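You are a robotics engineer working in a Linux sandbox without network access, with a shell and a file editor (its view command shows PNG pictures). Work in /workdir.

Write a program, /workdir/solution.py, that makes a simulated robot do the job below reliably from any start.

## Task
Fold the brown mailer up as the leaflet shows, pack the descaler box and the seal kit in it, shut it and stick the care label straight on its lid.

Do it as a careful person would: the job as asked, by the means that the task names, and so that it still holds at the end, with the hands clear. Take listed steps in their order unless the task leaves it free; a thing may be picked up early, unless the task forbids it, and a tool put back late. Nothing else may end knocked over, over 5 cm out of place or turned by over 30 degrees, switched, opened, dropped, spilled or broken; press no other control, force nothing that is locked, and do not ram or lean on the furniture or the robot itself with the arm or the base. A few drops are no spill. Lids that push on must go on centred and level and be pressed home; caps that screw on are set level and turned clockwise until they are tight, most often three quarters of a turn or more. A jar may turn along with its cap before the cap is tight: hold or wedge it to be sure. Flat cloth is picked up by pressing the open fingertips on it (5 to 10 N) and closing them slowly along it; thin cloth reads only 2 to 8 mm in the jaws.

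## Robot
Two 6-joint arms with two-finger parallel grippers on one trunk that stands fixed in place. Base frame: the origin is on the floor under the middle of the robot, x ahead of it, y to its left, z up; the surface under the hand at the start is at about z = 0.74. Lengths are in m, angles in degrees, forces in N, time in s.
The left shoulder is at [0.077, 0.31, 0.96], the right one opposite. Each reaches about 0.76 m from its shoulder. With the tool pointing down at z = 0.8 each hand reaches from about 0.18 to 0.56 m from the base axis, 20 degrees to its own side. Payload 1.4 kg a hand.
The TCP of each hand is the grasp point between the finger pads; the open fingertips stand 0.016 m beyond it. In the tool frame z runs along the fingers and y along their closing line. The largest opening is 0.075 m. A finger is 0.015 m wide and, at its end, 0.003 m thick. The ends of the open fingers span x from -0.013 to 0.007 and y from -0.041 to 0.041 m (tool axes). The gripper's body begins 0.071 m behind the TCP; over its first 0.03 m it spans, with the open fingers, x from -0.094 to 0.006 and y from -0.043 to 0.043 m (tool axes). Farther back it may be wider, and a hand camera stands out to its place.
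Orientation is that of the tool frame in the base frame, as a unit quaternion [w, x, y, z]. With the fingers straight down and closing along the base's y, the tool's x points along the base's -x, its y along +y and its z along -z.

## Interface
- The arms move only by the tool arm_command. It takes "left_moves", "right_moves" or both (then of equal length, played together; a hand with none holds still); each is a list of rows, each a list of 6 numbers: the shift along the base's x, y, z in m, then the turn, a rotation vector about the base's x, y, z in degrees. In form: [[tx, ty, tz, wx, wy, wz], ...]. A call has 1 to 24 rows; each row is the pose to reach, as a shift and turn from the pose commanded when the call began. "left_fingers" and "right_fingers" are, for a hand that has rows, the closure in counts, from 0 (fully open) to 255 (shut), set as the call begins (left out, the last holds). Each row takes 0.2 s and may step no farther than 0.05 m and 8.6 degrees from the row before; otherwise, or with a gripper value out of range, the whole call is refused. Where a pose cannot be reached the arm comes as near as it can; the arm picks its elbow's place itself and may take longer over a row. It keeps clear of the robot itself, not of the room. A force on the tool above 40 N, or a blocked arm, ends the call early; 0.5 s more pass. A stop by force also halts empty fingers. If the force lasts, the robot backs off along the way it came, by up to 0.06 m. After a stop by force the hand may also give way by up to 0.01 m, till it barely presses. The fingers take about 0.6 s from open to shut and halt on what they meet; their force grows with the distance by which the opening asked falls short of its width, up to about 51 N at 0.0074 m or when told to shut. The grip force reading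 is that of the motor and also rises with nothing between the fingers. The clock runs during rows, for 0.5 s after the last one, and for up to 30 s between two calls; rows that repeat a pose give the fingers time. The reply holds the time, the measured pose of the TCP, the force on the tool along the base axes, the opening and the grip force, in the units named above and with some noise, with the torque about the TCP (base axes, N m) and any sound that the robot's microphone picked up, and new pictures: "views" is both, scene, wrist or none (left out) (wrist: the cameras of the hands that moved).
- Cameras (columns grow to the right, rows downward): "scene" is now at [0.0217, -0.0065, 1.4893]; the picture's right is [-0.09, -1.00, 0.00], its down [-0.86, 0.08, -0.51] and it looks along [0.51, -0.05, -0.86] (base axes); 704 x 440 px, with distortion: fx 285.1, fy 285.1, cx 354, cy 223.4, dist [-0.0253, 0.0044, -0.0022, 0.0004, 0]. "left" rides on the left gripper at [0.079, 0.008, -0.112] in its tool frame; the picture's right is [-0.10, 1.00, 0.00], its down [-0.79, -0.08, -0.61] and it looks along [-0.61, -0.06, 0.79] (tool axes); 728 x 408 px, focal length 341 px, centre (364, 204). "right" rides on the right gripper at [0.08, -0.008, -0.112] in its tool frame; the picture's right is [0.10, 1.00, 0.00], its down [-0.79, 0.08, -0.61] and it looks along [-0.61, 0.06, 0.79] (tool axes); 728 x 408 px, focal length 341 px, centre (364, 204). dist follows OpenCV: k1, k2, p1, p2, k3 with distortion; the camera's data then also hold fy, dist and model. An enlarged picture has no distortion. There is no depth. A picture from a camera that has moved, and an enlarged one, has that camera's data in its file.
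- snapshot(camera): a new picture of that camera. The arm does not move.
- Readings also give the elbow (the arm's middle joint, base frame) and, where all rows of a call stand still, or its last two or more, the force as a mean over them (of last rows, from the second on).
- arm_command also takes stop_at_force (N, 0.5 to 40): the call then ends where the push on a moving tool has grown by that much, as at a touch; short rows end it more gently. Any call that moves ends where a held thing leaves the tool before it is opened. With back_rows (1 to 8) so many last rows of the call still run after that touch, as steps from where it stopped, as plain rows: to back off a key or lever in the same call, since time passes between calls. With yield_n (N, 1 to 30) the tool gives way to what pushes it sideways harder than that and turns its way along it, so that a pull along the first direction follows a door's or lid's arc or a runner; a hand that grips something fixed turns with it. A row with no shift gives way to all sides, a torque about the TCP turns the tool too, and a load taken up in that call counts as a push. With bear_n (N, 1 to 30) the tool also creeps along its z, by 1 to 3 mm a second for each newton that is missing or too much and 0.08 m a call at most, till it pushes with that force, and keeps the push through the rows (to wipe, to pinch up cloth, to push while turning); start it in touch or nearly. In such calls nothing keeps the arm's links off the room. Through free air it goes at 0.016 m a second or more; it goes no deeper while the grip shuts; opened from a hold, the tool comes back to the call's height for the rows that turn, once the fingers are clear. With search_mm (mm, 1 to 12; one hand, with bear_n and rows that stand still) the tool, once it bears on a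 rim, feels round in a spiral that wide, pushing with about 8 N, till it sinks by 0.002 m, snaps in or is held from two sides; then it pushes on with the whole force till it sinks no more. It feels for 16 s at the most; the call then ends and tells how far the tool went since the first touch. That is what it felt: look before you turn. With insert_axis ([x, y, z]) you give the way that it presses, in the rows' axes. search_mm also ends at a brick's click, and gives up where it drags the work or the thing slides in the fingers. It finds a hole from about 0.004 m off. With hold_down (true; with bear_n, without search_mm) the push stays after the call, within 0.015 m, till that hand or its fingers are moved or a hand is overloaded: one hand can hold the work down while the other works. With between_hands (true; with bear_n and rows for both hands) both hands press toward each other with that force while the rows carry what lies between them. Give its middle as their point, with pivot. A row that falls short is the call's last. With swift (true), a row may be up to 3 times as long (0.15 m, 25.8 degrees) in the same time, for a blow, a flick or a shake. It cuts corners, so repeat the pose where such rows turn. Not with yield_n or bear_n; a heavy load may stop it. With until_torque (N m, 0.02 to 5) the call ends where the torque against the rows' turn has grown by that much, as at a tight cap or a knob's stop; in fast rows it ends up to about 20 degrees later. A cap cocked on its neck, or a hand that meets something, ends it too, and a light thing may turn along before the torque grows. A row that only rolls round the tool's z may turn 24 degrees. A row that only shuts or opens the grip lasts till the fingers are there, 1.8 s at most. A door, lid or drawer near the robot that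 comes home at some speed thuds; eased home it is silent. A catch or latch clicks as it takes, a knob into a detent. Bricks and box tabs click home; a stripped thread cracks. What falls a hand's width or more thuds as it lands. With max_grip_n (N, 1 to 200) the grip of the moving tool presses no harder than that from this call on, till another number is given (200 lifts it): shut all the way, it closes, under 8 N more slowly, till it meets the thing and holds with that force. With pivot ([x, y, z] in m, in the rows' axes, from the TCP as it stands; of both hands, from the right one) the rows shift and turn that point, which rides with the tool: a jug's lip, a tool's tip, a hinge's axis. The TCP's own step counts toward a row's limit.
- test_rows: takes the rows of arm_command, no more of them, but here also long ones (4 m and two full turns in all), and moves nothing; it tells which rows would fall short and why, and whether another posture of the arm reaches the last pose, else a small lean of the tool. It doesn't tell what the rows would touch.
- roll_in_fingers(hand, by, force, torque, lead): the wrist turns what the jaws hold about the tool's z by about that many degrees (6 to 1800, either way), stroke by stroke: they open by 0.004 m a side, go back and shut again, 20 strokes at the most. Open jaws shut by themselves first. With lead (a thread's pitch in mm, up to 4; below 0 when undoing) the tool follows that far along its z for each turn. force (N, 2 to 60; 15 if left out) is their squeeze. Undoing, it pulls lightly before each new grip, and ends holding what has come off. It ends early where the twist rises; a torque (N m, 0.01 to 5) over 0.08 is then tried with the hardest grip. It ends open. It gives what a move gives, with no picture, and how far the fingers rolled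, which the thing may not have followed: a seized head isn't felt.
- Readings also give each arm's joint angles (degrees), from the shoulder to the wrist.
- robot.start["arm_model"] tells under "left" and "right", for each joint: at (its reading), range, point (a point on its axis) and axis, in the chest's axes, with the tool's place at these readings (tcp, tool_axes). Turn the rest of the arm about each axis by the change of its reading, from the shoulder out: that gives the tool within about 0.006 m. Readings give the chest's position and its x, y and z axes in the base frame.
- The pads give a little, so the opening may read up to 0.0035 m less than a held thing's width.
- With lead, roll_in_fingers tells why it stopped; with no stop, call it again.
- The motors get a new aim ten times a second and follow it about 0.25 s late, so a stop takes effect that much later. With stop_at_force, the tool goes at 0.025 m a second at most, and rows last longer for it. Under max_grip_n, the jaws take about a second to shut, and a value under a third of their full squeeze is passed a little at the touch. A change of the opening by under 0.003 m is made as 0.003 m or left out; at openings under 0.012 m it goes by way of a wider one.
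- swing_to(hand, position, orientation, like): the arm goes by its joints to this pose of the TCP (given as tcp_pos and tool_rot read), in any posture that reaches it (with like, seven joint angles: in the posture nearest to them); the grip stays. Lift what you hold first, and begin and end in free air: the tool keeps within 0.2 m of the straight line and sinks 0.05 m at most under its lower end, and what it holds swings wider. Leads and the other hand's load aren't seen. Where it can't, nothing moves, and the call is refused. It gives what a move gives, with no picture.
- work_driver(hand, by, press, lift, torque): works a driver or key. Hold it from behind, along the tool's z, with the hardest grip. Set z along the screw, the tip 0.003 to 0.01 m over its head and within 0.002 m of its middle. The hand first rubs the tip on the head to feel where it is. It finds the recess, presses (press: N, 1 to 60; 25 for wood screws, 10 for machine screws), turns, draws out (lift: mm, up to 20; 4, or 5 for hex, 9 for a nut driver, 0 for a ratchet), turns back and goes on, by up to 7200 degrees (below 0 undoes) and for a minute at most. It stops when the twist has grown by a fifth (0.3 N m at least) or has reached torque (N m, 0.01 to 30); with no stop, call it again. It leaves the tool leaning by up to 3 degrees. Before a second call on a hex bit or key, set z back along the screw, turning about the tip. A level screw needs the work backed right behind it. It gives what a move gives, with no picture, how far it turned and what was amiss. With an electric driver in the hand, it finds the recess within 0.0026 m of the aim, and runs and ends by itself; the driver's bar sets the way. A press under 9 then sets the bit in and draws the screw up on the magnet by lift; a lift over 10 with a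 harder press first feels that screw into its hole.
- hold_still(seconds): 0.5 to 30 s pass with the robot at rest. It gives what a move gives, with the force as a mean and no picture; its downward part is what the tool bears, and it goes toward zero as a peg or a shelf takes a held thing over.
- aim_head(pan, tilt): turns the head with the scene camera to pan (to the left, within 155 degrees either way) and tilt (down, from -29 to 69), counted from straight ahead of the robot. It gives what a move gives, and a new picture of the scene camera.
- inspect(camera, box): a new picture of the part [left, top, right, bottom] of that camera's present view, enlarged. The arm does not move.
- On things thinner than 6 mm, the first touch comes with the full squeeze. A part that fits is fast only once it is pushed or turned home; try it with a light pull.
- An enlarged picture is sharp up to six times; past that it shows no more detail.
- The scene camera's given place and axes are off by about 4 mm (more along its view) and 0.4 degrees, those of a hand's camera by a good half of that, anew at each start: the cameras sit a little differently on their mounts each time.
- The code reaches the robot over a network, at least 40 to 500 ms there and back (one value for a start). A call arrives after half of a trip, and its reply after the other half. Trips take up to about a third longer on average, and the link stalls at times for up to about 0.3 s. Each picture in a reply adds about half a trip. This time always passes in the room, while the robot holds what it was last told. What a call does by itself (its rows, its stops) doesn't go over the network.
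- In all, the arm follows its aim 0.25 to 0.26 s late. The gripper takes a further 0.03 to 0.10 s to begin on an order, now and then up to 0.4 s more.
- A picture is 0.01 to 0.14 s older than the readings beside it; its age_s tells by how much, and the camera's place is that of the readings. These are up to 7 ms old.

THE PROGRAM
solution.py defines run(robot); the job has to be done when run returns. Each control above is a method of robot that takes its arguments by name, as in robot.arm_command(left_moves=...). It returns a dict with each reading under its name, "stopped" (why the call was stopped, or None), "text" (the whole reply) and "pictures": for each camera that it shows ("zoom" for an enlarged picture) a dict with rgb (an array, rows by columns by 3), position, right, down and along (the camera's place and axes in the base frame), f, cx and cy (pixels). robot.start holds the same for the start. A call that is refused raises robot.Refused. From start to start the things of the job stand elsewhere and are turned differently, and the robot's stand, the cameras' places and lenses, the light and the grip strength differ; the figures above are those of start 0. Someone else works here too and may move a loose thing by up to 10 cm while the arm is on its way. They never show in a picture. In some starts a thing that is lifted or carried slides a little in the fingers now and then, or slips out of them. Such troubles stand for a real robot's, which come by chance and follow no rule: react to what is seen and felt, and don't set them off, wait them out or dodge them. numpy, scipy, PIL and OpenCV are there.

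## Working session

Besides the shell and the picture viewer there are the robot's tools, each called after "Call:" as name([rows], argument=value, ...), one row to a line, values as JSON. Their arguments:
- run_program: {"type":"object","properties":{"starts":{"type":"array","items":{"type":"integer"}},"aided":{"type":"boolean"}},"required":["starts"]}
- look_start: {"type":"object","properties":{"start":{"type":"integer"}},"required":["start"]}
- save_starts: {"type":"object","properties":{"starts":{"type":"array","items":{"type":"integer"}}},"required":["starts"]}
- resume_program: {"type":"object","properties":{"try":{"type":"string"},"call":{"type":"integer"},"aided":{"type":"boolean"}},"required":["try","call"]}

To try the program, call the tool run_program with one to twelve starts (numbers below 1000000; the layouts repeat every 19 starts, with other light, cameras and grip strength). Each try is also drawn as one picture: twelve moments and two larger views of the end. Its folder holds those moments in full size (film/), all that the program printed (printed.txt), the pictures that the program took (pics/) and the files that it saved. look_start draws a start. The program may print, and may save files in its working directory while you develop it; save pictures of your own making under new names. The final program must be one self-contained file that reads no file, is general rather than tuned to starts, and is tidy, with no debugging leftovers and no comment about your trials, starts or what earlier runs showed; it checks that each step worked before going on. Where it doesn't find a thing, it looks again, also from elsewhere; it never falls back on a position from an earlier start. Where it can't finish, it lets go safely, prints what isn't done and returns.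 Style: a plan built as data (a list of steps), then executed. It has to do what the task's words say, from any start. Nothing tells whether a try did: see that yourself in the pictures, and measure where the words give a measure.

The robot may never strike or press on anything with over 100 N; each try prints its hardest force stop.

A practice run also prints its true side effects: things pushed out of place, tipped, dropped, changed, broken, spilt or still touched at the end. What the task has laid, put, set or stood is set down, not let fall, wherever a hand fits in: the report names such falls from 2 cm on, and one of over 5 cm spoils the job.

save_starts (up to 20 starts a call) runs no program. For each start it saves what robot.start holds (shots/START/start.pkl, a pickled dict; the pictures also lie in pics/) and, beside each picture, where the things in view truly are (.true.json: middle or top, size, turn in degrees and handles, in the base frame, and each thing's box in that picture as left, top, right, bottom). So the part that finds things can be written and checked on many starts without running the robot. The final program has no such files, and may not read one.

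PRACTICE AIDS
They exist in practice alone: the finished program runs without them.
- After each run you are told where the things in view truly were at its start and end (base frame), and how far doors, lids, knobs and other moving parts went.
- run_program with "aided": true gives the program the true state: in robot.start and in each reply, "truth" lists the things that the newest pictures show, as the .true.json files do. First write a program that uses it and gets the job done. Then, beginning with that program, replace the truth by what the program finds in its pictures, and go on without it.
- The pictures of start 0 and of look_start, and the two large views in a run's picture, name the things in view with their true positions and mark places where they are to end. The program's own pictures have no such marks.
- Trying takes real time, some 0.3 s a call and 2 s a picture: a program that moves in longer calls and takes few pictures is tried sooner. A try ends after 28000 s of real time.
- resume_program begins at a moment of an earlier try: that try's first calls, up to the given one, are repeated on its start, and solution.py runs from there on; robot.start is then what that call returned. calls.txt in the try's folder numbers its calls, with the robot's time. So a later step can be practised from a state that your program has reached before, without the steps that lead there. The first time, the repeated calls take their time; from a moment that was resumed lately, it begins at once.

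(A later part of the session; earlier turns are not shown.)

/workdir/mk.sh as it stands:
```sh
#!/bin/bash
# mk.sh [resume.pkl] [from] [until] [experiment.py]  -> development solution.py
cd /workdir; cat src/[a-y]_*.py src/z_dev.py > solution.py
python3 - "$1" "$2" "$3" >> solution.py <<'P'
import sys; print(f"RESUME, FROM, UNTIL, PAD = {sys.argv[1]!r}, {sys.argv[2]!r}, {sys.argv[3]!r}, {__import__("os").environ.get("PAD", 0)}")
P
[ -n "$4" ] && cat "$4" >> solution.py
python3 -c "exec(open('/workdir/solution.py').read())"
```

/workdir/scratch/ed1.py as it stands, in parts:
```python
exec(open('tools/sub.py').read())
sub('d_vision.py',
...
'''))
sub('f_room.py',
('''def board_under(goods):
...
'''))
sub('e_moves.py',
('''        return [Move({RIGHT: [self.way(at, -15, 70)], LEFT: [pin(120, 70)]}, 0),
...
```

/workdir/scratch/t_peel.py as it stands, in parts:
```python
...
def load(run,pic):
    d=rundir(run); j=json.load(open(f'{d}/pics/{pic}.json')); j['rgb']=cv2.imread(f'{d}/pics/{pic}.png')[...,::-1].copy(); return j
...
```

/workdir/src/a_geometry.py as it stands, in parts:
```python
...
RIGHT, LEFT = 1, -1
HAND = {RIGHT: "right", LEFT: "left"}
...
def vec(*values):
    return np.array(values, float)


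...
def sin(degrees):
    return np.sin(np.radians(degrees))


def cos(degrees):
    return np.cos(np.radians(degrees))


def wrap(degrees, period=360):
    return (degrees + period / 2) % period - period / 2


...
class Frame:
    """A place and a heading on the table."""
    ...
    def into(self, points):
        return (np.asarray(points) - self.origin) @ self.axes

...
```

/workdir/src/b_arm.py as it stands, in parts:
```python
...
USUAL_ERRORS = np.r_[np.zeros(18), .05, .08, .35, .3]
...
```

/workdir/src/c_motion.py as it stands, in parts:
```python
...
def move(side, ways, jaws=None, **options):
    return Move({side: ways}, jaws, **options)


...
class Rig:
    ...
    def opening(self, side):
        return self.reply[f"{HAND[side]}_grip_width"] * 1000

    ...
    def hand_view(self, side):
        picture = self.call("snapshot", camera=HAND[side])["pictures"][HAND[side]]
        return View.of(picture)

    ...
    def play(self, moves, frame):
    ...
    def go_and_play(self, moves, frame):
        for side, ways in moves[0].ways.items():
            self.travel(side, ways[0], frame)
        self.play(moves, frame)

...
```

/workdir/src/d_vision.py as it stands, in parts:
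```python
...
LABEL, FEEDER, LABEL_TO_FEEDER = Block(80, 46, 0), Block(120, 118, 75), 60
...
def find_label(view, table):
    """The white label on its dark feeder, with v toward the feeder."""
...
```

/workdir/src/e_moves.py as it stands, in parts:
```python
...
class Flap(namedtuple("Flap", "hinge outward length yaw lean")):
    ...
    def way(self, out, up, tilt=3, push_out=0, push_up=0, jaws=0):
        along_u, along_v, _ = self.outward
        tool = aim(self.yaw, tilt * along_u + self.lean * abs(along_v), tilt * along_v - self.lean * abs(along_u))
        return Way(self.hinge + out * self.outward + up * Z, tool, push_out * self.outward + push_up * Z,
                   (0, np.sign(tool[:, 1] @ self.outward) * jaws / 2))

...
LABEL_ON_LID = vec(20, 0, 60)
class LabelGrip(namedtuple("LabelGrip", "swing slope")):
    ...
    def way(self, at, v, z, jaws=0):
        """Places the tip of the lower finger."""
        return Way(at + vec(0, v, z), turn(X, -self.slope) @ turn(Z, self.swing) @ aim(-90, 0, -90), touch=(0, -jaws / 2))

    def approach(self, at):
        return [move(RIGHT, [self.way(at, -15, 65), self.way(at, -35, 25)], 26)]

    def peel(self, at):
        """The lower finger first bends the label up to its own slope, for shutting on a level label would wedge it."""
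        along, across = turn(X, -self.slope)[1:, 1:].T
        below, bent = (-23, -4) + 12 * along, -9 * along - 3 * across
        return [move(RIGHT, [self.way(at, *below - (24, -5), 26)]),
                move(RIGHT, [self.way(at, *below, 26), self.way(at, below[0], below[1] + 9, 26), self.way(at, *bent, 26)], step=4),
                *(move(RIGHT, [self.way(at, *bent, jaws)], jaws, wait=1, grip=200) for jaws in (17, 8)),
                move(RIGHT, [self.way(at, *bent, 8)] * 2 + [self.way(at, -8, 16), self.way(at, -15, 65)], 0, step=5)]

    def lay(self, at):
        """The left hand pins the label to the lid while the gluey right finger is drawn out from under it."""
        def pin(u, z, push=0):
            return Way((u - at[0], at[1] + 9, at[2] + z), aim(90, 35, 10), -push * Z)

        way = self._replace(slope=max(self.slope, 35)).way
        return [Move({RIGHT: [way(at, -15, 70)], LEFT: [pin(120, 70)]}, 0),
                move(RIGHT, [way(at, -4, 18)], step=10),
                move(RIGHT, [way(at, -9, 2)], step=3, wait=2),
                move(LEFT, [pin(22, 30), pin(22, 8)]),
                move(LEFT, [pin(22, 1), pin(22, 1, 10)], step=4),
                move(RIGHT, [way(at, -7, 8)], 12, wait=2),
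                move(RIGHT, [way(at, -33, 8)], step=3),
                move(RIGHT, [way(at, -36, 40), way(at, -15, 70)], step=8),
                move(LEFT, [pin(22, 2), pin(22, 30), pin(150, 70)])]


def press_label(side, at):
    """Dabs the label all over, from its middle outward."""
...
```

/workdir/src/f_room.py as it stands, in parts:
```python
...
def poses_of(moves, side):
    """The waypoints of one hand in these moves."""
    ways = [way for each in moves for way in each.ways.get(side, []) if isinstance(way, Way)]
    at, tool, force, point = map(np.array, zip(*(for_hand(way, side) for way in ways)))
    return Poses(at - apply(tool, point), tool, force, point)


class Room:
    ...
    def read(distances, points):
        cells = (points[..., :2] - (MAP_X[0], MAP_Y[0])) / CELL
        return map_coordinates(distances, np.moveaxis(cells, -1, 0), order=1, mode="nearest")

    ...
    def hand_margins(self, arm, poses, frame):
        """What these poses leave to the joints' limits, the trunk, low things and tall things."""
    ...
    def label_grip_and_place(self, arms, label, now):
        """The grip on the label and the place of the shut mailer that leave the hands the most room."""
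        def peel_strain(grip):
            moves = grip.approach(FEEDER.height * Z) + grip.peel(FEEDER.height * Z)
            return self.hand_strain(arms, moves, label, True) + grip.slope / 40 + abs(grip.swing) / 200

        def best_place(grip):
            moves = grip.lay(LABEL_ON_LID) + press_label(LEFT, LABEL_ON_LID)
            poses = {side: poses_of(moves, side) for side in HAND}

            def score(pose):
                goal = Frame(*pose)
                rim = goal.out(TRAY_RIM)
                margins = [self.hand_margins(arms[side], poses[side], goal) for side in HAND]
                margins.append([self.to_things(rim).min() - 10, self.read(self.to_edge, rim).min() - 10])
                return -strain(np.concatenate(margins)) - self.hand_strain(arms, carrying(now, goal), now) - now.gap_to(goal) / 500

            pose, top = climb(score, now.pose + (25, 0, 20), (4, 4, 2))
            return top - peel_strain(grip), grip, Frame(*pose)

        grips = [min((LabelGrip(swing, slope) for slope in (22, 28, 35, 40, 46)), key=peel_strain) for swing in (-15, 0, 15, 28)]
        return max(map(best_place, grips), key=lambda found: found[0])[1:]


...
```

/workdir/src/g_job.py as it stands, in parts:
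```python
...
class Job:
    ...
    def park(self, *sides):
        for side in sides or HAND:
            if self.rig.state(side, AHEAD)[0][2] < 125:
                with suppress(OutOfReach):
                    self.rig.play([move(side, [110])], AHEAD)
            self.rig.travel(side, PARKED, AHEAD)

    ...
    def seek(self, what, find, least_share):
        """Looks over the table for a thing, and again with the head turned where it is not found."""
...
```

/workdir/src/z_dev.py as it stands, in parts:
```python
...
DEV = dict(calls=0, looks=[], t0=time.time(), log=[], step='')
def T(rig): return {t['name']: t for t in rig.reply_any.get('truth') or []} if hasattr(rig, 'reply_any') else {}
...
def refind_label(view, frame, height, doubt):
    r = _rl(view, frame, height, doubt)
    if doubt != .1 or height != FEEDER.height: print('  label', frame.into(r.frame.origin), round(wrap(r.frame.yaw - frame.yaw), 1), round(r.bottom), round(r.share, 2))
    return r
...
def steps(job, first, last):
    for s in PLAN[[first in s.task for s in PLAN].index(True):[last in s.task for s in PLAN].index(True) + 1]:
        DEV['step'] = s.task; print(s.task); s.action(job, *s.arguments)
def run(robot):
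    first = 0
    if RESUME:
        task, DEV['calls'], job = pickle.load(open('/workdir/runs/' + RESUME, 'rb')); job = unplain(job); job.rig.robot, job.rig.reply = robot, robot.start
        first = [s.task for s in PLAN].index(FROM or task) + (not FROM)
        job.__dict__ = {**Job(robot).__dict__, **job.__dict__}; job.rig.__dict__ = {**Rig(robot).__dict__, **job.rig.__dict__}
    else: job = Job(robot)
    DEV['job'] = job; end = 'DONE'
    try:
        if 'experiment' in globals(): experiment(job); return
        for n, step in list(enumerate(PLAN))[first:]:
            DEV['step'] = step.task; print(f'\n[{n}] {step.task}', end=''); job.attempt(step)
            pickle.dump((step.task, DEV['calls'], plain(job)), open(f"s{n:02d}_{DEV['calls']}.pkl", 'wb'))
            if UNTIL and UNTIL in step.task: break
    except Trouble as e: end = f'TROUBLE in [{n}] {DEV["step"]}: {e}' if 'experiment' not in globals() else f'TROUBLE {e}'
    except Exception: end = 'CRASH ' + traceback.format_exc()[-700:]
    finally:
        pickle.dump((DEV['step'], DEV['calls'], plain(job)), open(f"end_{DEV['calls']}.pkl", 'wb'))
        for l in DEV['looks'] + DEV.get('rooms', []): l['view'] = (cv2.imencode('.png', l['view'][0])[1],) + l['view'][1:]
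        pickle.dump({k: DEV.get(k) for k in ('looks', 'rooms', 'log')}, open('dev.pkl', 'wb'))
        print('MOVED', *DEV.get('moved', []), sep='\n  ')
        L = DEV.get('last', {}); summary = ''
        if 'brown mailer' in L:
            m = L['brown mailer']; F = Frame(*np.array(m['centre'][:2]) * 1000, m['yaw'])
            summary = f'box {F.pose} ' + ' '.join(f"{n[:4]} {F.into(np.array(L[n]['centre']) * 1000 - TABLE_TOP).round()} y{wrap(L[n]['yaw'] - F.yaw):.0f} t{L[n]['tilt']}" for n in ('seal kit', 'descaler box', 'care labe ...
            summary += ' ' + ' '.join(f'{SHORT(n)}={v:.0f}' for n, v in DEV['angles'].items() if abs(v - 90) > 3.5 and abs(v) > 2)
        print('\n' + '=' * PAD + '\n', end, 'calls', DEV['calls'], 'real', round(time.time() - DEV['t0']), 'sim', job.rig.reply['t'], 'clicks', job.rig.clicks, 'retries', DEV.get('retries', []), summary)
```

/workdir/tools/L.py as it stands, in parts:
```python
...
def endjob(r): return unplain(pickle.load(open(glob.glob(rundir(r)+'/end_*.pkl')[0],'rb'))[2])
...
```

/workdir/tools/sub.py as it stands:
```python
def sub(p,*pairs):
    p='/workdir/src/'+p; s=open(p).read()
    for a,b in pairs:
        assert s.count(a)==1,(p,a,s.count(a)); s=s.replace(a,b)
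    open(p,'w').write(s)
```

```bash
cd /workdir; cat > scratch/ed2.py <<'E'
exec(open('tools/sub.py').read())
s=open('src/e_moves.py').read()
a=s.index('    def peel(self, at):'); b=s.index('    def lay(self, at):')
sub('e_moves.py',(s[a:b],'''    def peel(self, at):
        """The lower finger bends the label up from straight below, for shutting on a level label would wedge it.

        The jaws shut by stages, so that this finger never rises past the label's level and tips its glue onto the feeder.
        """
        grip = vec(-9, 0)
        low = grip - 4.4 * vec(sin(self.slope), cos(self.slope))
        below = vec(low[0], -3.5 - (LABEL.width / 2 + low[0]) * sin(self.slope) / cos(self.slope))
        moves = [move(RIGHT, [self.way(at, *below - (24, -5), 26)], grip=200),
                 move(RIGHT, [self.way(at, *below, 26), self.way(at, *low, 26)], step=4)]
        for jaws in (17.3, 8.7):
            moves += [move(RIGHT, [self.way(at, *grip, jaws)], jaws), move(RIGHT, [self.way(at, *low, jaws)])]
        return moves + [move(RIGHT, [self.way(at, *grip)] * 3 + [self.way(at, -11, 11), self.way(at, -13, 21), self.way(at, -15, 65)], 0, step=5)]

'''))
sub('f_room.py',('grip.slope / 40 + abs(grip.swing) / 200','grip.slope / 20 + abs(grip.swing) / 80'),('(22, 28, 35, 40, 46)','(16, 22, 28, 34, 40, 46)'))
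E
python3 scratch/ed2.py
cat > exp/lab1.py <<'E'
def experiment(job):
    import random
    out=[]
    try:
        steps(job,'find the blank','measure the arms roughly')
        job.park()
        label = job.seek("care label", lambda view: find_label(view, job.table), .65)
        grip, place = job.room.label_grip_and_place(job.rig.arms, label, Frame(380,-20,-88))
        rnd=random.Random(int(abs(label.origin[0])*1e4)); dv,dz=rnd.choice([(2,2),(2,-2),(-2,2),(-2,-2),(2,2)])
        rig=job.rig
        rig.go_and_play(grip.approach(FEEDER.height * Z), label)
        found = refind_label(job.hand_view(RIGHT), label, FEEDER.height, 5)
        L0=T(rig)['care label']; F0=Frame(*np.array(L0['centre'][:2])*1000,L0['yaw'])
        out.append(f'{tuple(grip)} err {dv},{dz}')
        for m in grip.peel(vec(0,dv,found.bottom+dz)):
            try: rig.play([m],found.frame)
            except Trouble as e: out.append(str(e)[:60])
            t=T(rig); L=t.get('care label'); Fd=t.get('label feeder')
            if L: l=F0.into(np.array(L['centre'])*1000-(0,0,815)); out.append(f"w{rig.opening(1):.0f} L{l[1]:.0f},{l[2]:.0f} y{wrap(L['yaw']-F0.yaw):.0f} t{L['tilt']}"+(' FD' if Fd and (Fd['tilt'] or abs(F0.into(np.array(Fd['centre'])*1000)[1]-60)>3) else ''))
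    except Exception: out.append(traceback.format_exc()[-400:])
    DEV['say']=' | '.join(out)
E
sed -i "s/DEV.get('retries', \[\]), summary)/DEV.get('retries', []), DEV.get('say', summary))/" src/z_dev.py; PAD=1900 ./mk.sh "" "" "" exp/lab1.py; cat > scratch/t_sl2.py <<'E'
exec(open('/workdir/tools/L.py').read())
job=endjob('116.307'); import json,time
for s in HAND: job.rig.arms[s].errors=USUAL_ERRORS
job.room.to_tall_things=job.room.to_tall_things*0+200; job.room.to_board=job.room.to_board*0+200
for k in range(19):
    t={x['name']:x for x in (lambda j:[v for v in j.values() if isinstance(v,list)][0])(json.load(open(glob.glob(f'/workdir/shots/{k}/**/*scene*.true.json',recursive=True)[0])))}
    L=t['care label']; F=Frame(*np.array(L['centre'][:2])*1000,L['yaw']); t0=time.time()
    g,p=job.room.label_grip_and_place(job.rig.arms,F,Frame(385,-20,-88))
    mv=g.lay(LABEL_ON_LID)+press_label(LEFT,LABEL_ON_LID)
    print(k,tuple(g),p.pose,job.room.hand_margins(job.rig.arms[1],poses_of(g.approach(75*Z)+g.peel(75*Z),1),F)[:2],*[job.room.hand_margins(job.rig.arms[s],poses_of(mv,s),p)[:2] for s in HAND],round(time.time()-t0,1))
E
python3 scratch/t_sl2.py
```

```text
0 (28, 40) [426. -20. -84.] [98.5  6.7] [43.4 70. ] [55.5 92.6] 2.4
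1 (28, 22) [426. -20. -86.] [42.9 53.7] [41.6 61.5] [55.3 94.5] 2.4
2 (0, 40) [438. -20. -74.] [17.5 14.1] [42.8 85.4] [47.1 97.9] 2.7
3 (0, 16) [438. -20. -76.] [ 23.7 171.9] [39.2 80.4] [47.  98.8] 1.9
4 (0, 22) [438. -20. -76.] [ 37.6 139.7] [39.2 80.4] [47.  98.8] 2.0
5 (0, 22) [438. -20. -76.] [ 23.1 119.4] [39.2 80.4] [47.  98.8] 1.9
6 (0, 22) [438. -20. -76.] [ 29.1 173.1] [39.2 80.4] [47.  98.8] 2.1
7 (0, 16) [438. -20. -76.] [51.8 10.6] [39.2 80.4] [47.  98.8] 2.1
8 (0, 16) [438. -20. -76.] [24.3 97.3] [39.2 80.4] [47.  98.8] 2.0
9 (0, 22) [438. -20. -76.] [ 27.  180.1] [39.2 80.4] [47.  98.8] 1.8
10 (15, 16) [430. -24. -82.] [63.6 31.7] [40.8 68.8] [50.  94.8] 1.6
11 (28, 28) [426. -20. -86.] [69.4 11.5] [41.6 61.5] [55.3 94.5] 1.8
12 (0, 16) [438. -20. -76.] [62.  98.4] [39.2 80.4] [47.  98.8] 2.3
13 (0, 16) [438. -20. -76.] [ 47.7 103.7] [39.2 80.4] [47.  98.8] 1.8
14 (0, 16) [438. -20. -76.] [43.7 11.9] [39.2 80.4] [47.  98.8] 1.9
15 (0, 16) [438. -20. -76.] [ 29.5 107.8] [39.2 80.4] [47.  98.8] 1.4
16 (0, 16) [438. -20. -76.] [ 69.1 133.1] [39.2 80.4] [47.  98.8] 1.3
17 (28, 16) [426. -20. -86.] [17.1 88.1] [41.6 61.5] [55.3 94.5] 1.7
18 (15, 34) [430. -24. -82.] [28.1 22.7] [40.8 68.8] [50.  94.8] 1.6
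```

Call:
run_program(starts=[323,325,334,341,342,344,324,340], aided=true)

```text
start 323: the program ran to its end; ended at 134 s after 53 calls; force stops 0; side effects: cs label is still touched; picture: runs/117_start323/film.png
truly, at the start (base frame, m): brown mailer middle [0.326, -0.061, 0.741], turned -56.0 degrees; descaler box middle [0.409, 0.203, 0.757], turned -75.0 degrees; brown mailer inside top [0.329, -0.058, 0.742], turned -56.0 degrees; seal kit middle [0.489, 0.228, 0.757], turned -70.0 degrees; care label middle [0.295, -0.404, 0.815], turned -91.0 degrees; brown mailer right front ear middle [0.32, -0.183, 0.741], turned to -0.0 degrees (shut 90.0, open 0.0); brown mailer left back ear middle [0.331, 0.062, 0.741], turned to 0.0 degrees (shut 90.0, open 0.0); brown mailer right wall top middle [0.405, -0.178, 0.741], turned to -0.0 degrees (shut 90.0, open 0.0); brown mailer right outer wall middle [0.387, -0.152, 0.741], turned to -0.0 degrees (shut 90.0, open 0.0); brown mailer right inner wall middle [0.422, -0.203, 0.741], turned to -0.0 degrees (shut 90.0, open 0.0); brown mailer left lid wing middle [0.397, 0.101, 0.741], turned to 0.0 degrees (shut 90.0, open 0.0); brown mailer left inner wall middle [0.229, 0.082, 0.741], turned to -0.0 degrees (shut 90.0, open 0.0); brown mailer left wall top middle [0.247, 0.056, 0.741], turned to -0.0 degrees (shut 90.0, open 0.0); brown mailer left outer wall middle [0.264, 0.03, 0.741], turned to -0.0 degrees (shut 90.0, open 0.0); brown mailer front wall middle [0.264, -0.102, 0.741], turned to 0.0 degrees (shut 90.0, open 0.0); brown mailer right back ear middle [0.441, -0.101, 0.741], turned to 0.0 degrees (shut 90.0, open 0.0)
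truly, at the end (base frame, m): brown mailer middle [0.326, -0.061, 0.741], turned -56.0 degrees; descaler box middle [0.409, 0.203, 0.757], turned -75.0 degrees; brown mailer inside top [0.329, -0.059, 0.742], turned -56.0 degrees; seal kit middle [0.489, 0.228, 0.757], turned -70.0 degrees; care label middle [0.288, -0.405, 0.88], turned -92.0 degrees; label feeder middle [0.355, -0.405, 0.777], turned -91.0 degrees; trim ring middle [0.481, 0.44, 0.758], turned -90.0 degrees; brown mailer right front ear middle [0.32, -0.183, 0.741], turned to 0.0 degrees (shut 90.0, open 0.0); trim ring middle [0.481, 0.37, 0.758], turned -90.0 degrees; brown mailer right inner wall middle [0.422, -0.203, 0.741], turned to -0.0 degrees (shut 90.0, open 0.0); brown mailer right wall top middle [0.405, -0.178, 0.741], turned to 0.1 degrees (shut 90.0, open 0.0); panel dial middle [0.529, 0.44, 0.756], turned -90.0 degrees; panel dial rack middle [0.521, 0.405, 0.749], turned -90.0 degrees; brown mailer right outer wall middle [0.388, -0.152, 0.741], turned to 0.0 degrees (shut 90.0, open 0.0); panel dial middle [0.529, 0.37, 0.756], turned -90.0 degrees; brown mailer front wall middle [0.264, -0.103, 0.741], turned to 0.0 degrees (shut 90.0, open 0.0)
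truly, parts that move: brown mailer right front ear turns from 90 (shut) to 0 (open) degrees: -0 at the start, -0 to -0 on the way, 0 at the end; brown mailer left back ear turns from 90 (shut) to 0 (open) degrees: 0 at the start, 0 to 0.1 on the way, 0.1 at the end; brown mailer right wall top turns from 90 (shut) to 0 (open) degrees: -0 at the start, -0 to 0.1 on the way, 0.1 at the end; brown mailer right outer wall turns from 90 (shut) to 0 (open) degrees: -0 at the start, -0 to -0 on the way, 0 at the end; brown mailer right inner wall turns from 90 (shut) to 0 (open) degrees: -0 at the start, -0 to -0 on the way, -0 at the end; brown mailer left lid wing turns from 90 (shut) to 0 (open) degrees: 0 at the start, 0 to 0.1 on the way, 0.1 at the end; brown mailer left inner wall turns from 90 (shut) to 0 (open) degrees: -0 at the start, -0 to -0 on the way, -0 at the end; brown mailer left wall top turns from 90 (shut) to 0 (open) degrees: -0 at the start, -0 to -0 on the way, -0 at the end
.8 -56. ] e[-8.7 -0.8  0. ] s0.87 
true up the scene camera
  #10 [322.4 -56.  -56.1] e[-3.6  5.  -0.1] s0.92 
measure the arms roughly
 cal 10.0>0.1 cal 8.2>0.6 cal 1.5>0.7 cal 1.7>0.2 touch 0.5>1.0  #25 [322.4 -56.1 -56.1] e[-3.6  4.9 -0.1] s0.92 
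 cal 8.9>0.0 cal 6.5>0.2 cal 0.8>0.0 cal 1.2>0.6 touch -2.6>0.8  #40 [322.7 -56.3 -56.1] e[-3.3  4.7 -0.1] s0.91 
  label [ 1.5 -1.8  0. ] 0.1 78 1.0
MOVED

============================================================================================================================================================================================================================================================================================================================================================================================================================================================================================================================================================================================================================================================================================================================================================================================================================================================================================================================================================================================================================================================================================================================================================================================================================================================================================================================================================================================================================================================================================================================================================================================================================================================================================================================================================================================================================================================================================================================================================================
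 DONE calls 53 real 96 sim 133.5 clicks 0 retries [] (28, 40) err 2,2 | w26 L0,0 y0 t0 | w26 L0,4 y0 t0 | w17 L1,6 y0 t8 | w17 L-2,3 y0 t6 | w8 L1,6 y0 t6 | w8 L-2,3 y0 t7 | w0 L-7,65 y-1 t39

start 325: the program ran to its end; ended at 121 s after 54 calls; force stops 0; side effects: cs label is still touched; picture: runs/117_start325/film.png
truly, at the start (base frame, m): brown mailer middle [0.33, -0.107, 0.741], turned -94.0 degrees; descaler box middle [0.275, 0.246, 0.757], turned -111.0 degrees; brown mailer inside top [0.334, -0.107, 0.742], turned -94.0 degrees; seal kit middle [0.355, 0.22, 0.757], turned -106.0 degrees; care label middle [0.321, -0.427, 0.815], turned -99.0 degrees; brown mailer front wall middle [0.256, -0.102, 0.741], turned to 0.0 degrees (shut 90.0, open 0.0); brown mailer right outer wall middle [0.323, -0.217, 0.741], turned to -0.0 degrees (shut 90.0, open 0.0); brown mailer right front ear middle [0.25, -0.2, 0.741], turned to -0.0 degrees (shut 90.0, open 0.0); brown mailer left front ear middle [0.264, -0.004, 0.741], turned to -0.0 degrees (shut 90.0, open 0.0); brown mailer left inner wall middle [0.342, 0.065, 0.741], turned to -0.0 degrees (shut 90.0, open 0.0); brown mailer right wall top middle [0.32, -0.248, 0.741], turned to -0.0 degrees (shut 90.0, open 0.0); brown mailer back wall middle [0.405, -0.112, 0.741], turned to -0.0 degrees (shut 90.0, open 0.0); brown mailer left wall top middle [0.34, 0.034, 0.741], turned to -0.0 degrees (shut 90.0, open 0.0); brown mailer right back ear middle [0.396, -0.21, 0.741], turned to 0.0 degrees (shut 90.0, open 0.0); brown mailer left outer wall middle [0.338, 0.003, 0.741], turned to -0.0 degrees (shut 90.0, open 0.0); brown mailer right inner wall middle [0.318, -0.278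, 0.741], turned to -0.0 degrees (shut 90.0, open 0.0)
truly, at the end (base frame, m): brown mailer middle [0.33, -0.107, 0.741], turned -94.0 degrees; descaler box middle [0.275, 0.246, 0.757], turned -111.0 degrees; brown mailer inside top [0.334, -0.107, 0.742], turned -94.0 degrees; seal kit middle [0.355, 0.22, 0.757], turned -106.0 degrees; care label middle [0.314, -0.427, 0.877], turned -99.0 degrees; label feeder middle [0.381, -0.437, 0.777], turned -99.0 degrees; brown mailer right inner wall middle [0.318, -0.278, 0.741], turned to -0.0 degrees (shut 90.0, open 0.0); brown mailer right wall top middle [0.321, -0.248, 0.741], turned to -0.0 degrees (shut 90.0, open 0.0); brown mailer right outer wall middle [0.323, -0.216, 0.741], turned to 0.0 degrees (shut 90.0, open 0.0); brown mailer right front ear middle [0.251, -0.199, 0.741], turned to -0.0 degrees (shut 90.0, open 0.0); trim ring middle [0.481, 0.44, 0.758], turned -90.0 degrees; brown mailer right back ear middle [0.397, -0.21, 0.741], turned to 0.1 degrees (shut 90.0, open 0.0); trim ring middle [0.481, 0.37, 0.758], turned -90.0 degrees; care set board middle [0.315, 0.233, 0.744], turned -108.0 degrees; brown mailer right lid wing middle [0.473, -0.211, 0.741], turned to 0.0 degrees (shut 90.0, open 0.0); panel dial middle [0.529, 0.44, 0.756], turned -90.0 degrees
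truly, parts that move: brown mailer front wall turns from 90 (shut) to 0 (open) degrees: 0 at the start, 0 to 0 on the way, 0 at the end; brown mailer right outer wall turns from 90 (shut) to 0 (open) degrees: -0 at the start, -0 to -0 on the way, 0 at the end; brown mailer right front ear turns from 90 (shut) to 0 (open) degrees: -0 at the start, -0 to -0 on the way, -0 at the end; brown mailer left front ear turns from 90 (shut) to 0 (open) degrees: -0 at the start, -0 to -0 on the way, 0 at the end; brown mailer left inner wall turns from 90 (shut) to 0 (open) degrees: -0 at the start, -0 to -0 on the way, -0 at the end; brown mailer right wall top turns from 90 (shut) to 0 (open) degrees: -0 at the start, -0 to -0 on the way, -0 at the end; brown mailer back wall turns from 90 (shut) to 0 (open) degrees: -0 at the start, -0 to -0 on the way, -0 at the end; brown mailer left wall top turns from 90 (shut) to 0 (open) degrees: -0 at the start, -0 to 0.2 on the way, 0.2 at the end
9] e[-2.4 -2.4  0.1] s0.99 
true up the scene camera
  #10 [ 327.2 -104.1  -94.1] e[-2.8  2.9 -0.1] s0.95 
measure the arms roughly
 cal 7.1>0.3 cal 4.0>0.1 cal 2.8>0.9 cal 0.6>0.6 touch 0.1>0.9  #27 [ 327.4 -104.   -94.1] e[-2.6  3.  -0.1] s0.95 
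 cal 13.3>4.0 cal 7.6>0.4 cal 1.6>0.4 cal 1.4>0.4 touch 1.6>1.1  #41 [ 327.4 -103.9  -94.1] e[-2.6  3.1 -0.1] s0.95 
  label [ 5.2 -1.7  0. ] 0.7 78 1.0
MOVED

============================================================================================================================================================================================================================================================================================================================================================================================================================================================================================================================================================================================================================================================================================================================================================================================================================================================================================================================================================================================================================================================================================================================================================================================================================================================================================================================================================================================================================================================================================================================================================================================================================================================================================================================================================================================================================================================================================================================================================================
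 DONE calls 54 real 100 sim 121.5 clicks 0 retries [] (28, 28) err 2,-2 | w26 L0,0 y0 t0 | w26 L0,1 y0 t0 | w17 L1,3 y0 t0 | w17 L0,1 y0 t0 | w8 L1,3 y0 t0 | w8 L0,1 y0 t0 | w0 L-7,62 y0 t28

start 334: the program ran to its end; ended at 140 s after 55 calls; force stops 0; side effects: cs label is still touched; picture: runs/117_start334/film.png
truly, at the start (base frame, m): brown mailer middle [0.279, 0.106, 0.741], turned -106.0 degrees; descaler box middle [0.337, 0.342, 0.758], turned -89.0 degrees; brown mailer inside top [0.283, 0.105, 0.742], turned -106.0 degrees; seal kit middle [0.421, 0.347, 0.758], turned -84.0 degrees; care label middle [0.308, -0.315, 0.815], turned -71.0 degrees; brown mailer right outer wall middle [0.249, 0.001, 0.741], turned to -0.0 degrees (shut 90.0, open 0.0); brown mailer right wall top middle [0.241, -0.03, 0.741], turned to -0.0 degrees (shut 90.0, open 0.0); brown mailer right back ear middle [0.323, -0.008, 0.741], turned to -0.0 degrees (shut 90.0, open 0.0); brown mailer right inner wall middle [0.232, -0.059, 0.741], turned to -0.0 degrees (shut 90.0, open 0.0); brown mailer right front ear middle [0.182, 0.032, 0.741], turned to 0.0 degrees (shut 90.0, open 0.0); brown mailer left wall top middle [0.318, 0.242, 0.741], turned to -0.1 degrees (shut 90.0, open 0.0); brown mailer left inner wall middle [0.326, 0.272, 0.741], turned to -0.0 degrees (shut 90.0, open 0.0); brown mailer right lid wing middle [0.397, -0.025, 0.741], turned to -0.0 degrees (shut 90.0, open 0.0); brown mailer left outer wall middle [0.309, 0.212, 0.741], turned to 0.0 degrees (shut 90.0, open 0.0); brown mailer back wall middle [0.352, 0.086, 0.741], turned to -0.0 degrees (shut 90.0, open 0.0); brown mailer left front ear middle [0.236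, 0.221, 0.741], turned to -0.0 degrees (shut 90.0, open 0.0)
truly, at the end (base frame, m): brown mailer middle [0.279, 0.106, 0.741], turned -106.0 degrees; descaler box middle [0.337, 0.342, 0.758], turned -89.0 degrees; brown mailer inside top [0.283, 0.105, 0.742], turned -106.0 degrees; seal kit middle [0.421, 0.347, 0.758], turned -84.0 degrees; care label middle [0.302, -0.322, 0.875], turned -72.0 degrees; label feeder middle [0.365, -0.296, 0.777], turned -71.0 degrees; care set board middle [0.379, 0.344, 0.745], turned -87.0 degrees; trim ring middle [0.481, 0.52, 0.758], turned -90.0 degrees; brown mailer left inner wall middle [0.326, 0.272, 0.741], turned to -0.0 degrees (shut 90.0, open 0.0); trim ring middle [0.481, 0.59, 0.758], turned -90.0 degrees; brown mailer left wall top middle [0.318, 0.242, 0.741], turned to -0.0 degrees (shut 90.0, open 0.0); brown mailer right inner wall middle [0.232, -0.059, 0.741], turned to -0.0 degrees (shut 90.0, open 0.0); brown mailer left front ear middle [0.236, 0.221, 0.741], turned to -0.0 degrees (shut 90.0, open 0.0); panel dial middle [0.529, 0.52, 0.756], turned -90.0 degrees; brown mailer left outer wall middle [0.309, 0.212, 0.741], turned to 0.0 degrees (shut 90.0, open 0.0); panel dial rack middle [0.521, 0.555, 0.749], turned -90.0 degrees
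truly, parts that move: brown mailer right outer wall turns from 90 (shut) to 0 (open) degrees: -0 at the start, -0 to -0 on the way, 0 at the end; brown mailer right wall top turns from 90 (shut) to 0 (open) degrees: -0 at the start, -0 to -0 on the way, -0 at the end; brown mailer right back ear turns from 90 (shut) to 0 (open) degrees: -0 at the start, -0 to 0.1 on the way, 0.1 at the end; brown mailer right inner wall turns from 90 (shut) to 0 (open) degrees: -0 at the start, -0 to -0 on the way, -0 at the end; brown mailer right front ear turns from 90 (shut) to 0 (open) degrees: 0 at the start, 0 to 0 on the way, 0 at the end; brown mailer left wall top turns from 90 (shut) to 0 (open) degrees: -0.1 at the start, -0.1 to -0 on the way, -0 at the end; brown mailer left inner wall turns from 90 (shut) to 0 (open) degrees: -0 at the start, -0 to -0 on the way, -0 at the end; brown mailer right lid wing turns from 90 (shut) to 0 (open) degrees: -0 at the start, -0 to 0.1 on the way, 0.1 at the end
 e[ 0.8 10.4 -0.1] s0.91 
true up the scene camera
  #10 [ 283.2  105.3 -105.9] e[ 4.2 -0.7  0.1] s0.92 
measure the arms roughly
 cal 16.3>0.2 cal 4.0>0.3 cal 1.5>0.2 cal 1.1>0.8 touch 0.2>0.9  #25 [ 283.2  105.3 -105.9] e[ 4.2 -0.7  0.1] s0.93 
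 cal 7.3>0.1 cal 6.4>1.0 cal 1.2>0.6 cal 1.6>0.1 touch 0.2>1.0  #42 [ 283.2  105.3 -105.9] e[ 4.2 -0.7  0.1] s0.93 
  label [ 6.3 -1.4  0. ] 1.1 81 0.93
MOVED

============================================================================================================================================================================================================================================================================================================================================================================================================================================================================================================================================================================================================================================================================================================================================================================================================================================================================================================================================================================================================================================================================================================================================================================================================================================================================================================================================================================================================================================================================================================================================================================================================================================================================================================================================================================================================================================================================================================================================================================
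 DONE calls 55 real 100 sim 139.8 clicks 0 retries [] (28, 34) err 2,-2 | w26 L0,0 y0 t0 | w26 L0,2 y0 t0 | w17 L0,4 y0 t0 | w17 L0,2 y0 t0 | w8 L0,4 y0 t0 | w8 L0,3 y0 t0 | w0 L-8,60 y-1 t34

start 341: the program ran to its end; ended at 141 s after 52 calls; force stops 0; side effects: cs label is still touched; picture: runs/117_start341/film.png
truly, at the start (base frame, m): brown mailer middle [0.341, -0.009, 0.741], turned -100.0 degrees; descaler box middle [0.336, 0.233, 0.759], turned 49.0 degrees; brown mailer inside top [0.345, -0.009, 0.742], turned -100.0 degrees; seal kit middle [0.27, 0.285, 0.758], turned 54.0 degrees; care label middle [0.313, -0.463, 0.815], turned -55.0 degrees; brown mailer right outer wall middle [0.321, -0.117, 0.741], turned to -0.0 degrees (shut 90.0, open 0.0); brown mailer left front ear middle [0.287, 0.101, 0.741], turned to 0.0 degrees (shut 90.0, open 0.0); brown mailer right wall top middle [0.316, -0.148, 0.741], turned to 0.0 degrees (shut 90.0, open 0.0); brown mailer left outer wall middle [0.361, 0.1, 0.741], turned to -0.0 degrees (shut 90.0, open 0.0); brown mailer left wall top middle [0.366, 0.13, 0.741], turned to -0.1 degrees (shut 90.0, open 0.0); brown mailer right front ear middle [0.251, -0.092, 0.741], turned to -0.0 degrees (shut 90.0, open 0.0); brown mailer right inner wall middle [0.31, -0.178, 0.741], turned to 0.0 degrees (shut 90.0, open 0.0); brown mailer left inner wall middle [0.372, 0.16, 0.741], turned to -0.0 degrees (shut 90.0, open 0.0); brown mailer right back ear middle [0.395, -0.118, 0.741], turned to -0.0 degrees (shut 90.0, open 0.0); brown mailer front wall middle [0.268, 0.005, 0.741], turned to 0.1 degrees (shut 90.0, open 0.0); brown mailer left back ear middle [0.431, 0.075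, 0.741], turned to -0.0 degrees (shut 90.0, open 0.0)
truly, at the end (base frame, m): brown mailer middle [0.341, -0.009, 0.741], turned -100.0 degrees; descaler box middle [0.336, 0.233, 0.759], turned 49.0 degrees; brown mailer inside top [0.345, -0.009, 0.742], turned -100.0 degrees; seal kit middle [0.27, 0.285, 0.758], turned 54.0 degrees; care label middle [0.307, -0.469, 0.877], turned -55.0 degrees; label feeder middle [0.362, -0.428, 0.777], turned -55.0 degrees; trim ring middle [0.481, 0.44, 0.758], turned -90.0 degrees; care set board middle [0.303, 0.259, 0.745], turned 52.0 degrees; trim ring middle [0.481, 0.37, 0.758], turned -90.0 degrees; panel dial middle [0.529, 0.44, 0.756], turned -90.0 degrees; panel dial rack middle [0.521, 0.405, 0.749], turned -90.0 degrees; panel dial middle [0.529, 0.37, 0.756], turned -90.0 degrees; brown mailer right inner wall middle [0.31, -0.178, 0.741], turned to -0.0 degrees (shut 90.0, open 0.0); display bezel middle [0.569, 0.405, 0.753], turned -90.0 degrees; brown mailer right wall top middle [0.316, -0.148, 0.741], turned to -0.0 degrees (shut 90.0, open 0.0); brown mailer left inner wall middle [0.372, 0.16, 0.741], turned to -0.0 degrees (shut 90.0, open 0.0)
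truly, parts that move: brown mailer right outer wall turns from 90 (shut) to 0 (open) degrees: -0 at the start, -0 to -0 on the way, 0 at the end; brown mailer left front ear turns from 90 (shut) to 0 (open) degrees: 0 at the start, 0 to 0 on the way, 0 at the end; brown mailer right wall top turns from 90 (shut) to 0 (open) degrees: 0 at the start, 0 to 0 on the way, -0 at the end; brown mailer left outer wall turns from 90 (shut) to 0 (open) degrees: -0 at the start, -0 to -0 on the way, 0 at the end; brown mailer left wall top turns from 90 (shut) to 0 (open) degrees: -0.1 at the start, -0.1 to -0.1 on the way, -0.1 at the end; brown mailer right front ear turns from 90 (shut) to 0 (open) degrees: -0 at the start, -0 to -0 on the way, 0 at the end; brown mailer right inner wall turns from 90 (shut) to 0 (open) degrees: 0 at the start, 0 to 0 on the way, -0 at the end; brown mailer left inner wall turns from 90 (shut) to 0 (open) degrees: -0 at the start, -0 to -0 on the way, -0 at the end
0.2] e[ 7.5  3.4 -0.2] s0.98 
true up the scene camera
  #10 [ 345.9   -8.4 -100.3] e[ 4.9  0.6 -0.3] s0.96 
measure the arms roughly
 cal 11.0>0.1 cal 4.6>0.3 cal 1.3>0.5 cal 0.9>0.2 touch 0.9>1.0  #25 [ 346.    -8.4 -100.3] e[ 5.   0.6 -0.3] s0.96 
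 cal 6.6>0.1 cal 4.2>0.5 cal 1.9>0.4 cal 1.1>0.2 touch 1.0>1.0  #39 [ 346.    -8.4 -100.3] e[ 5.   0.6 -0.3] s0.96 
  label [ 3.3 -2.7  0. ] 0.6 80 1.0
MOVED

============================================================================================================================================================================================================================================================================================================================================================================================================================================================================================================================================================================================================================================================================================================================================================================================================================================================================================================================================================================================================================================================================================================================================================================================================================================================================================================================================================================================================================================================================================================================================================================================================================================================================================================================================================================================================================================================================================================================================================================
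 DONE calls 52 real 97 sim 140.3 clicks 0 retries [] (0, 34) err -2,2 | w26 L0,0 y0 t0 | w26 L0,2 y0 t0 | w17 L1,5 y0 t0 | w17 L1,3 y0 t0 | w8 L1,6 y0 t0 | w8 L1,3 y0 t0 | w0 L-8,62 y0 t29

start 342: the program ran to its end; ended at 134 s after 53 calls; force stops 0; side effects: cs label is still touched; picture: runs/117_start342/film.png
truly, at the start (base frame, m): brown mailer middle [0.326, -0.061, 0.741], turned -56.0 degrees; descaler box middle [0.409, 0.203, 0.757], turned -75.0 degrees; brown mailer inside top [0.329, -0.058, 0.742], turned -56.0 degrees; seal kit middle [0.489, 0.228, 0.757], turned -70.0 degrees; care label middle [0.295, -0.404, 0.815], turned -91.0 degrees; brown mailer right wall top middle [0.405, -0.178, 0.741], turned to -0.0 degrees (shut 90.0, open 0.0); brown mailer right inner wall middle [0.422, -0.203, 0.741], turned to -0.0 degrees (shut 90.0, open 0.0); brown mailer right front ear middle [0.32, -0.183, 0.741], turned to -0.0 degrees (shut 90.0, open 0.0); brown mailer right outer wall middle [0.387, -0.152, 0.741], turned to -0.0 degrees (shut 90.0, open 0.0); brown mailer left wall top middle [0.247, 0.056, 0.741], turned to -0.0 degrees (shut 90.0, open 0.0); brown mailer left outer wall middle [0.264, 0.03, 0.741], turned to -0.0 degrees (shut 90.0, open 0.0); brown mailer left inner wall middle [0.229, 0.082, 0.741], turned to -0.0 degrees (shut 90.0, open 0.0); brown mailer right back ear middle [0.441, -0.101, 0.741], turned to 0.0 degrees (shut 90.0, open 0.0); brown mailer left back ear middle [0.331, 0.062, 0.741], turned to 0.0 degrees (shut 90.0, open 0.0); label feeder middle [0.355, -0.405, 0.777], turned -91.0 degrees; brown mailer front wall middle [0.264, -0.102, 0.741], turned to 0.0 degrees (shut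 90.0, open 0.0)
truly, at the end (base frame, m): brown mailer middle [0.326, -0.061, 0.741], turned -56.0 degrees; descaler box middle [0.409, 0.203, 0.757], turned -75.0 degrees; brown mailer inside top [0.329, -0.059, 0.742], turned -56.0 degrees; seal kit middle [0.489, 0.228, 0.757], turned -70.0 degrees; care label middle [0.286, -0.404, 0.876], turned -91.0 degrees; label feeder middle [0.355, -0.405, 0.777], turned -91.0 degrees; brown mailer right front ear middle [0.32, -0.183, 0.741], turned to 0.0 degrees (shut 90.0, open 0.0); trim ring middle [0.481, 0.44, 0.758], turned -90.0 degrees; brown mailer right inner wall middle [0.422, -0.203, 0.741], turned to -0.0 degrees (shut 90.0, open 0.0); trim ring middle [0.481, 0.37, 0.758], turned -90.0 degrees; brown mailer right wall top middle [0.405, -0.178, 0.741], turned to 0.1 degrees (shut 90.0, open 0.0); brown mailer right outer wall middle [0.388, -0.152, 0.741], turned to 0.1 degrees (shut 90.0, open 0.0); panel dial middle [0.529, 0.44, 0.756], turned -90.0 degrees; panel dial rack middle [0.521, 0.405, 0.749], turned -90.0 degrees; brown mailer front wall middle [0.264, -0.103, 0.741], turned to 0.0 degrees (shut 90.0, open 0.0); panel dial middle [0.529, 0.37, 0.756], turned -90.0 degrees
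truly, parts that move: brown mailer right wall top turns from 90 (shut) to 0 (open) degrees: -0 at the start, -0 to 0.1 on the way, 0.1 at the end; brown mailer right inner wall turns from 90 (shut) to 0 (open) degrees: -0 at the start, -0 to -0 on the way, -0 at the end; brown mailer right front ear turns from 90 (shut) to 0 (open) degrees: -0 at the start, -0 to -0 on the way, 0 at the end; brown mailer right outer wall turns from 90 (shut) to 0 (open) degrees: -0 at the start, -0 to 0.1 on the way, 0.1 at the end; brown mailer left wall top turns from 90 (shut) to 0 (open) degrees: -0 at the start, -0 to -0 on the way, -0 at the end; brown mailer left outer wall turns from 90 (shut) to 0 (open) degrees: -0 at the start, -0 to -0 on the way, 0 at the end; brown mailer left inner wall turns from 90 (shut) to 0 (open) degrees: -0 at the start, -0 to -0 on the way, -0 at the end; brown mailer right back ear turns from 90 (shut) to 0 (open) degrees: 0 at the start, 0 to 0.1 on the way, 0.1 at the end
56.3] e[ 5.9  0.  -0.3] s0.97 
true up the scene camera
  #10 [328.8 -54.8 -56.5] e[ 2.8  6.2 -0.5] s0.97 
measure the arms roughly
 cal 14.8>0.1 cal 9.0>0.6 cal 0.8>0.4 cal 0.6>0.2 touch 1.0>1.0  #25 [328.8 -54.8 -56.4] e[ 2.8  6.2 -0.4] s0.97 
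 cal 12.7>0.0 cal 3.5>0.2 cal 2.5>0.3 cal 2.1>0.9 touch -2.3>0.8  #40 [329.1 -55.  -56.5] e[ 3.1  6.  -0.5] s0.97 
  label [ 1.4 -2.8  0. ] 1.3 78 0.96
MOVED

============================================================================================================================================================================================================================================================================================================================================================================================================================================================================================================================================================================================================================================================================================================================================================================================================================================================================================================================================================================================================================================================================================================================================================================================================================================================================================================================================================================================================================================================================================================================================================================================================================================================================================================================================================================================================================================================================================================================================================================
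 DONE calls 53 real 102 sim 133.5 clicks 0 retries [] (0, 40) err 2,-2 | w26 L0,0 y0 t0 | w26 L0,3 y0 t0 | w17 L2,5 y0 t12 | w17 L-0,3 y0 t5 | w8 L2,4 y0 t8 | w8 L-0,3 y-1 t5 | w0 L-9,61 y0 t38

start 344: the program ran to its end; ended at 120 s after 53 calls; force stops 0; side effects: cs label is still touched; picture: runs/117_start344/film.png
truly, at the start (base frame, m): brown mailer middle [0.33, -0.107, 0.741], turned -94.0 degrees; descaler box middle [0.275, 0.246, 0.757], turned -111.0 degrees; brown mailer inside top [0.334, -0.107, 0.742], turned -94.0 degrees; seal kit middle [0.355, 0.22, 0.757], turned -106.0 degrees; care label middle [0.321, -0.427, 0.815], turned -99.0 degrees; brown mailer right outer wall middle [0.323, -0.217, 0.741], turned to -0.0 degrees (shut 90.0, open 0.0); brown mailer right back ear middle [0.396, -0.21, 0.741], turned to 0.0 degrees (shut 90.0, open 0.0); brown mailer right wall top middle [0.32, -0.248, 0.741], turned to -0.0 degrees (shut 90.0, open 0.0); brown mailer back wall middle [0.405, -0.112, 0.741], turned to -0.0 degrees (shut 90.0, open 0.0); brown mailer right front ear middle [0.25, -0.2, 0.741], turned to -0.0 degrees (shut 90.0, open 0.0); brown mailer right inner wall middle [0.318, -0.278, 0.741], turned to -0.0 degrees (shut 90.0, open 0.0); brown mailer left front ear middle [0.264, -0.004, 0.741], turned to -0.0 degrees (shut 90.0, open 0.0); brown mailer right lid wing middle [0.473, -0.211, 0.741], turned to 0.0 degrees (shut 90.0, open 0.0); brown mailer front wall middle [0.256, -0.102, 0.741], turned to 0.0 degrees (shut 90.0, open 0.0); brown mailer left inner wall middle [0.342, 0.065, 0.741], turned to -0.0 degrees (shut 90.0, open 0.0); brown mailer left wall top middle [0.34, 0.034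, 0.741], turned to -0.0 degrees (shut 90.0, open 0.0)
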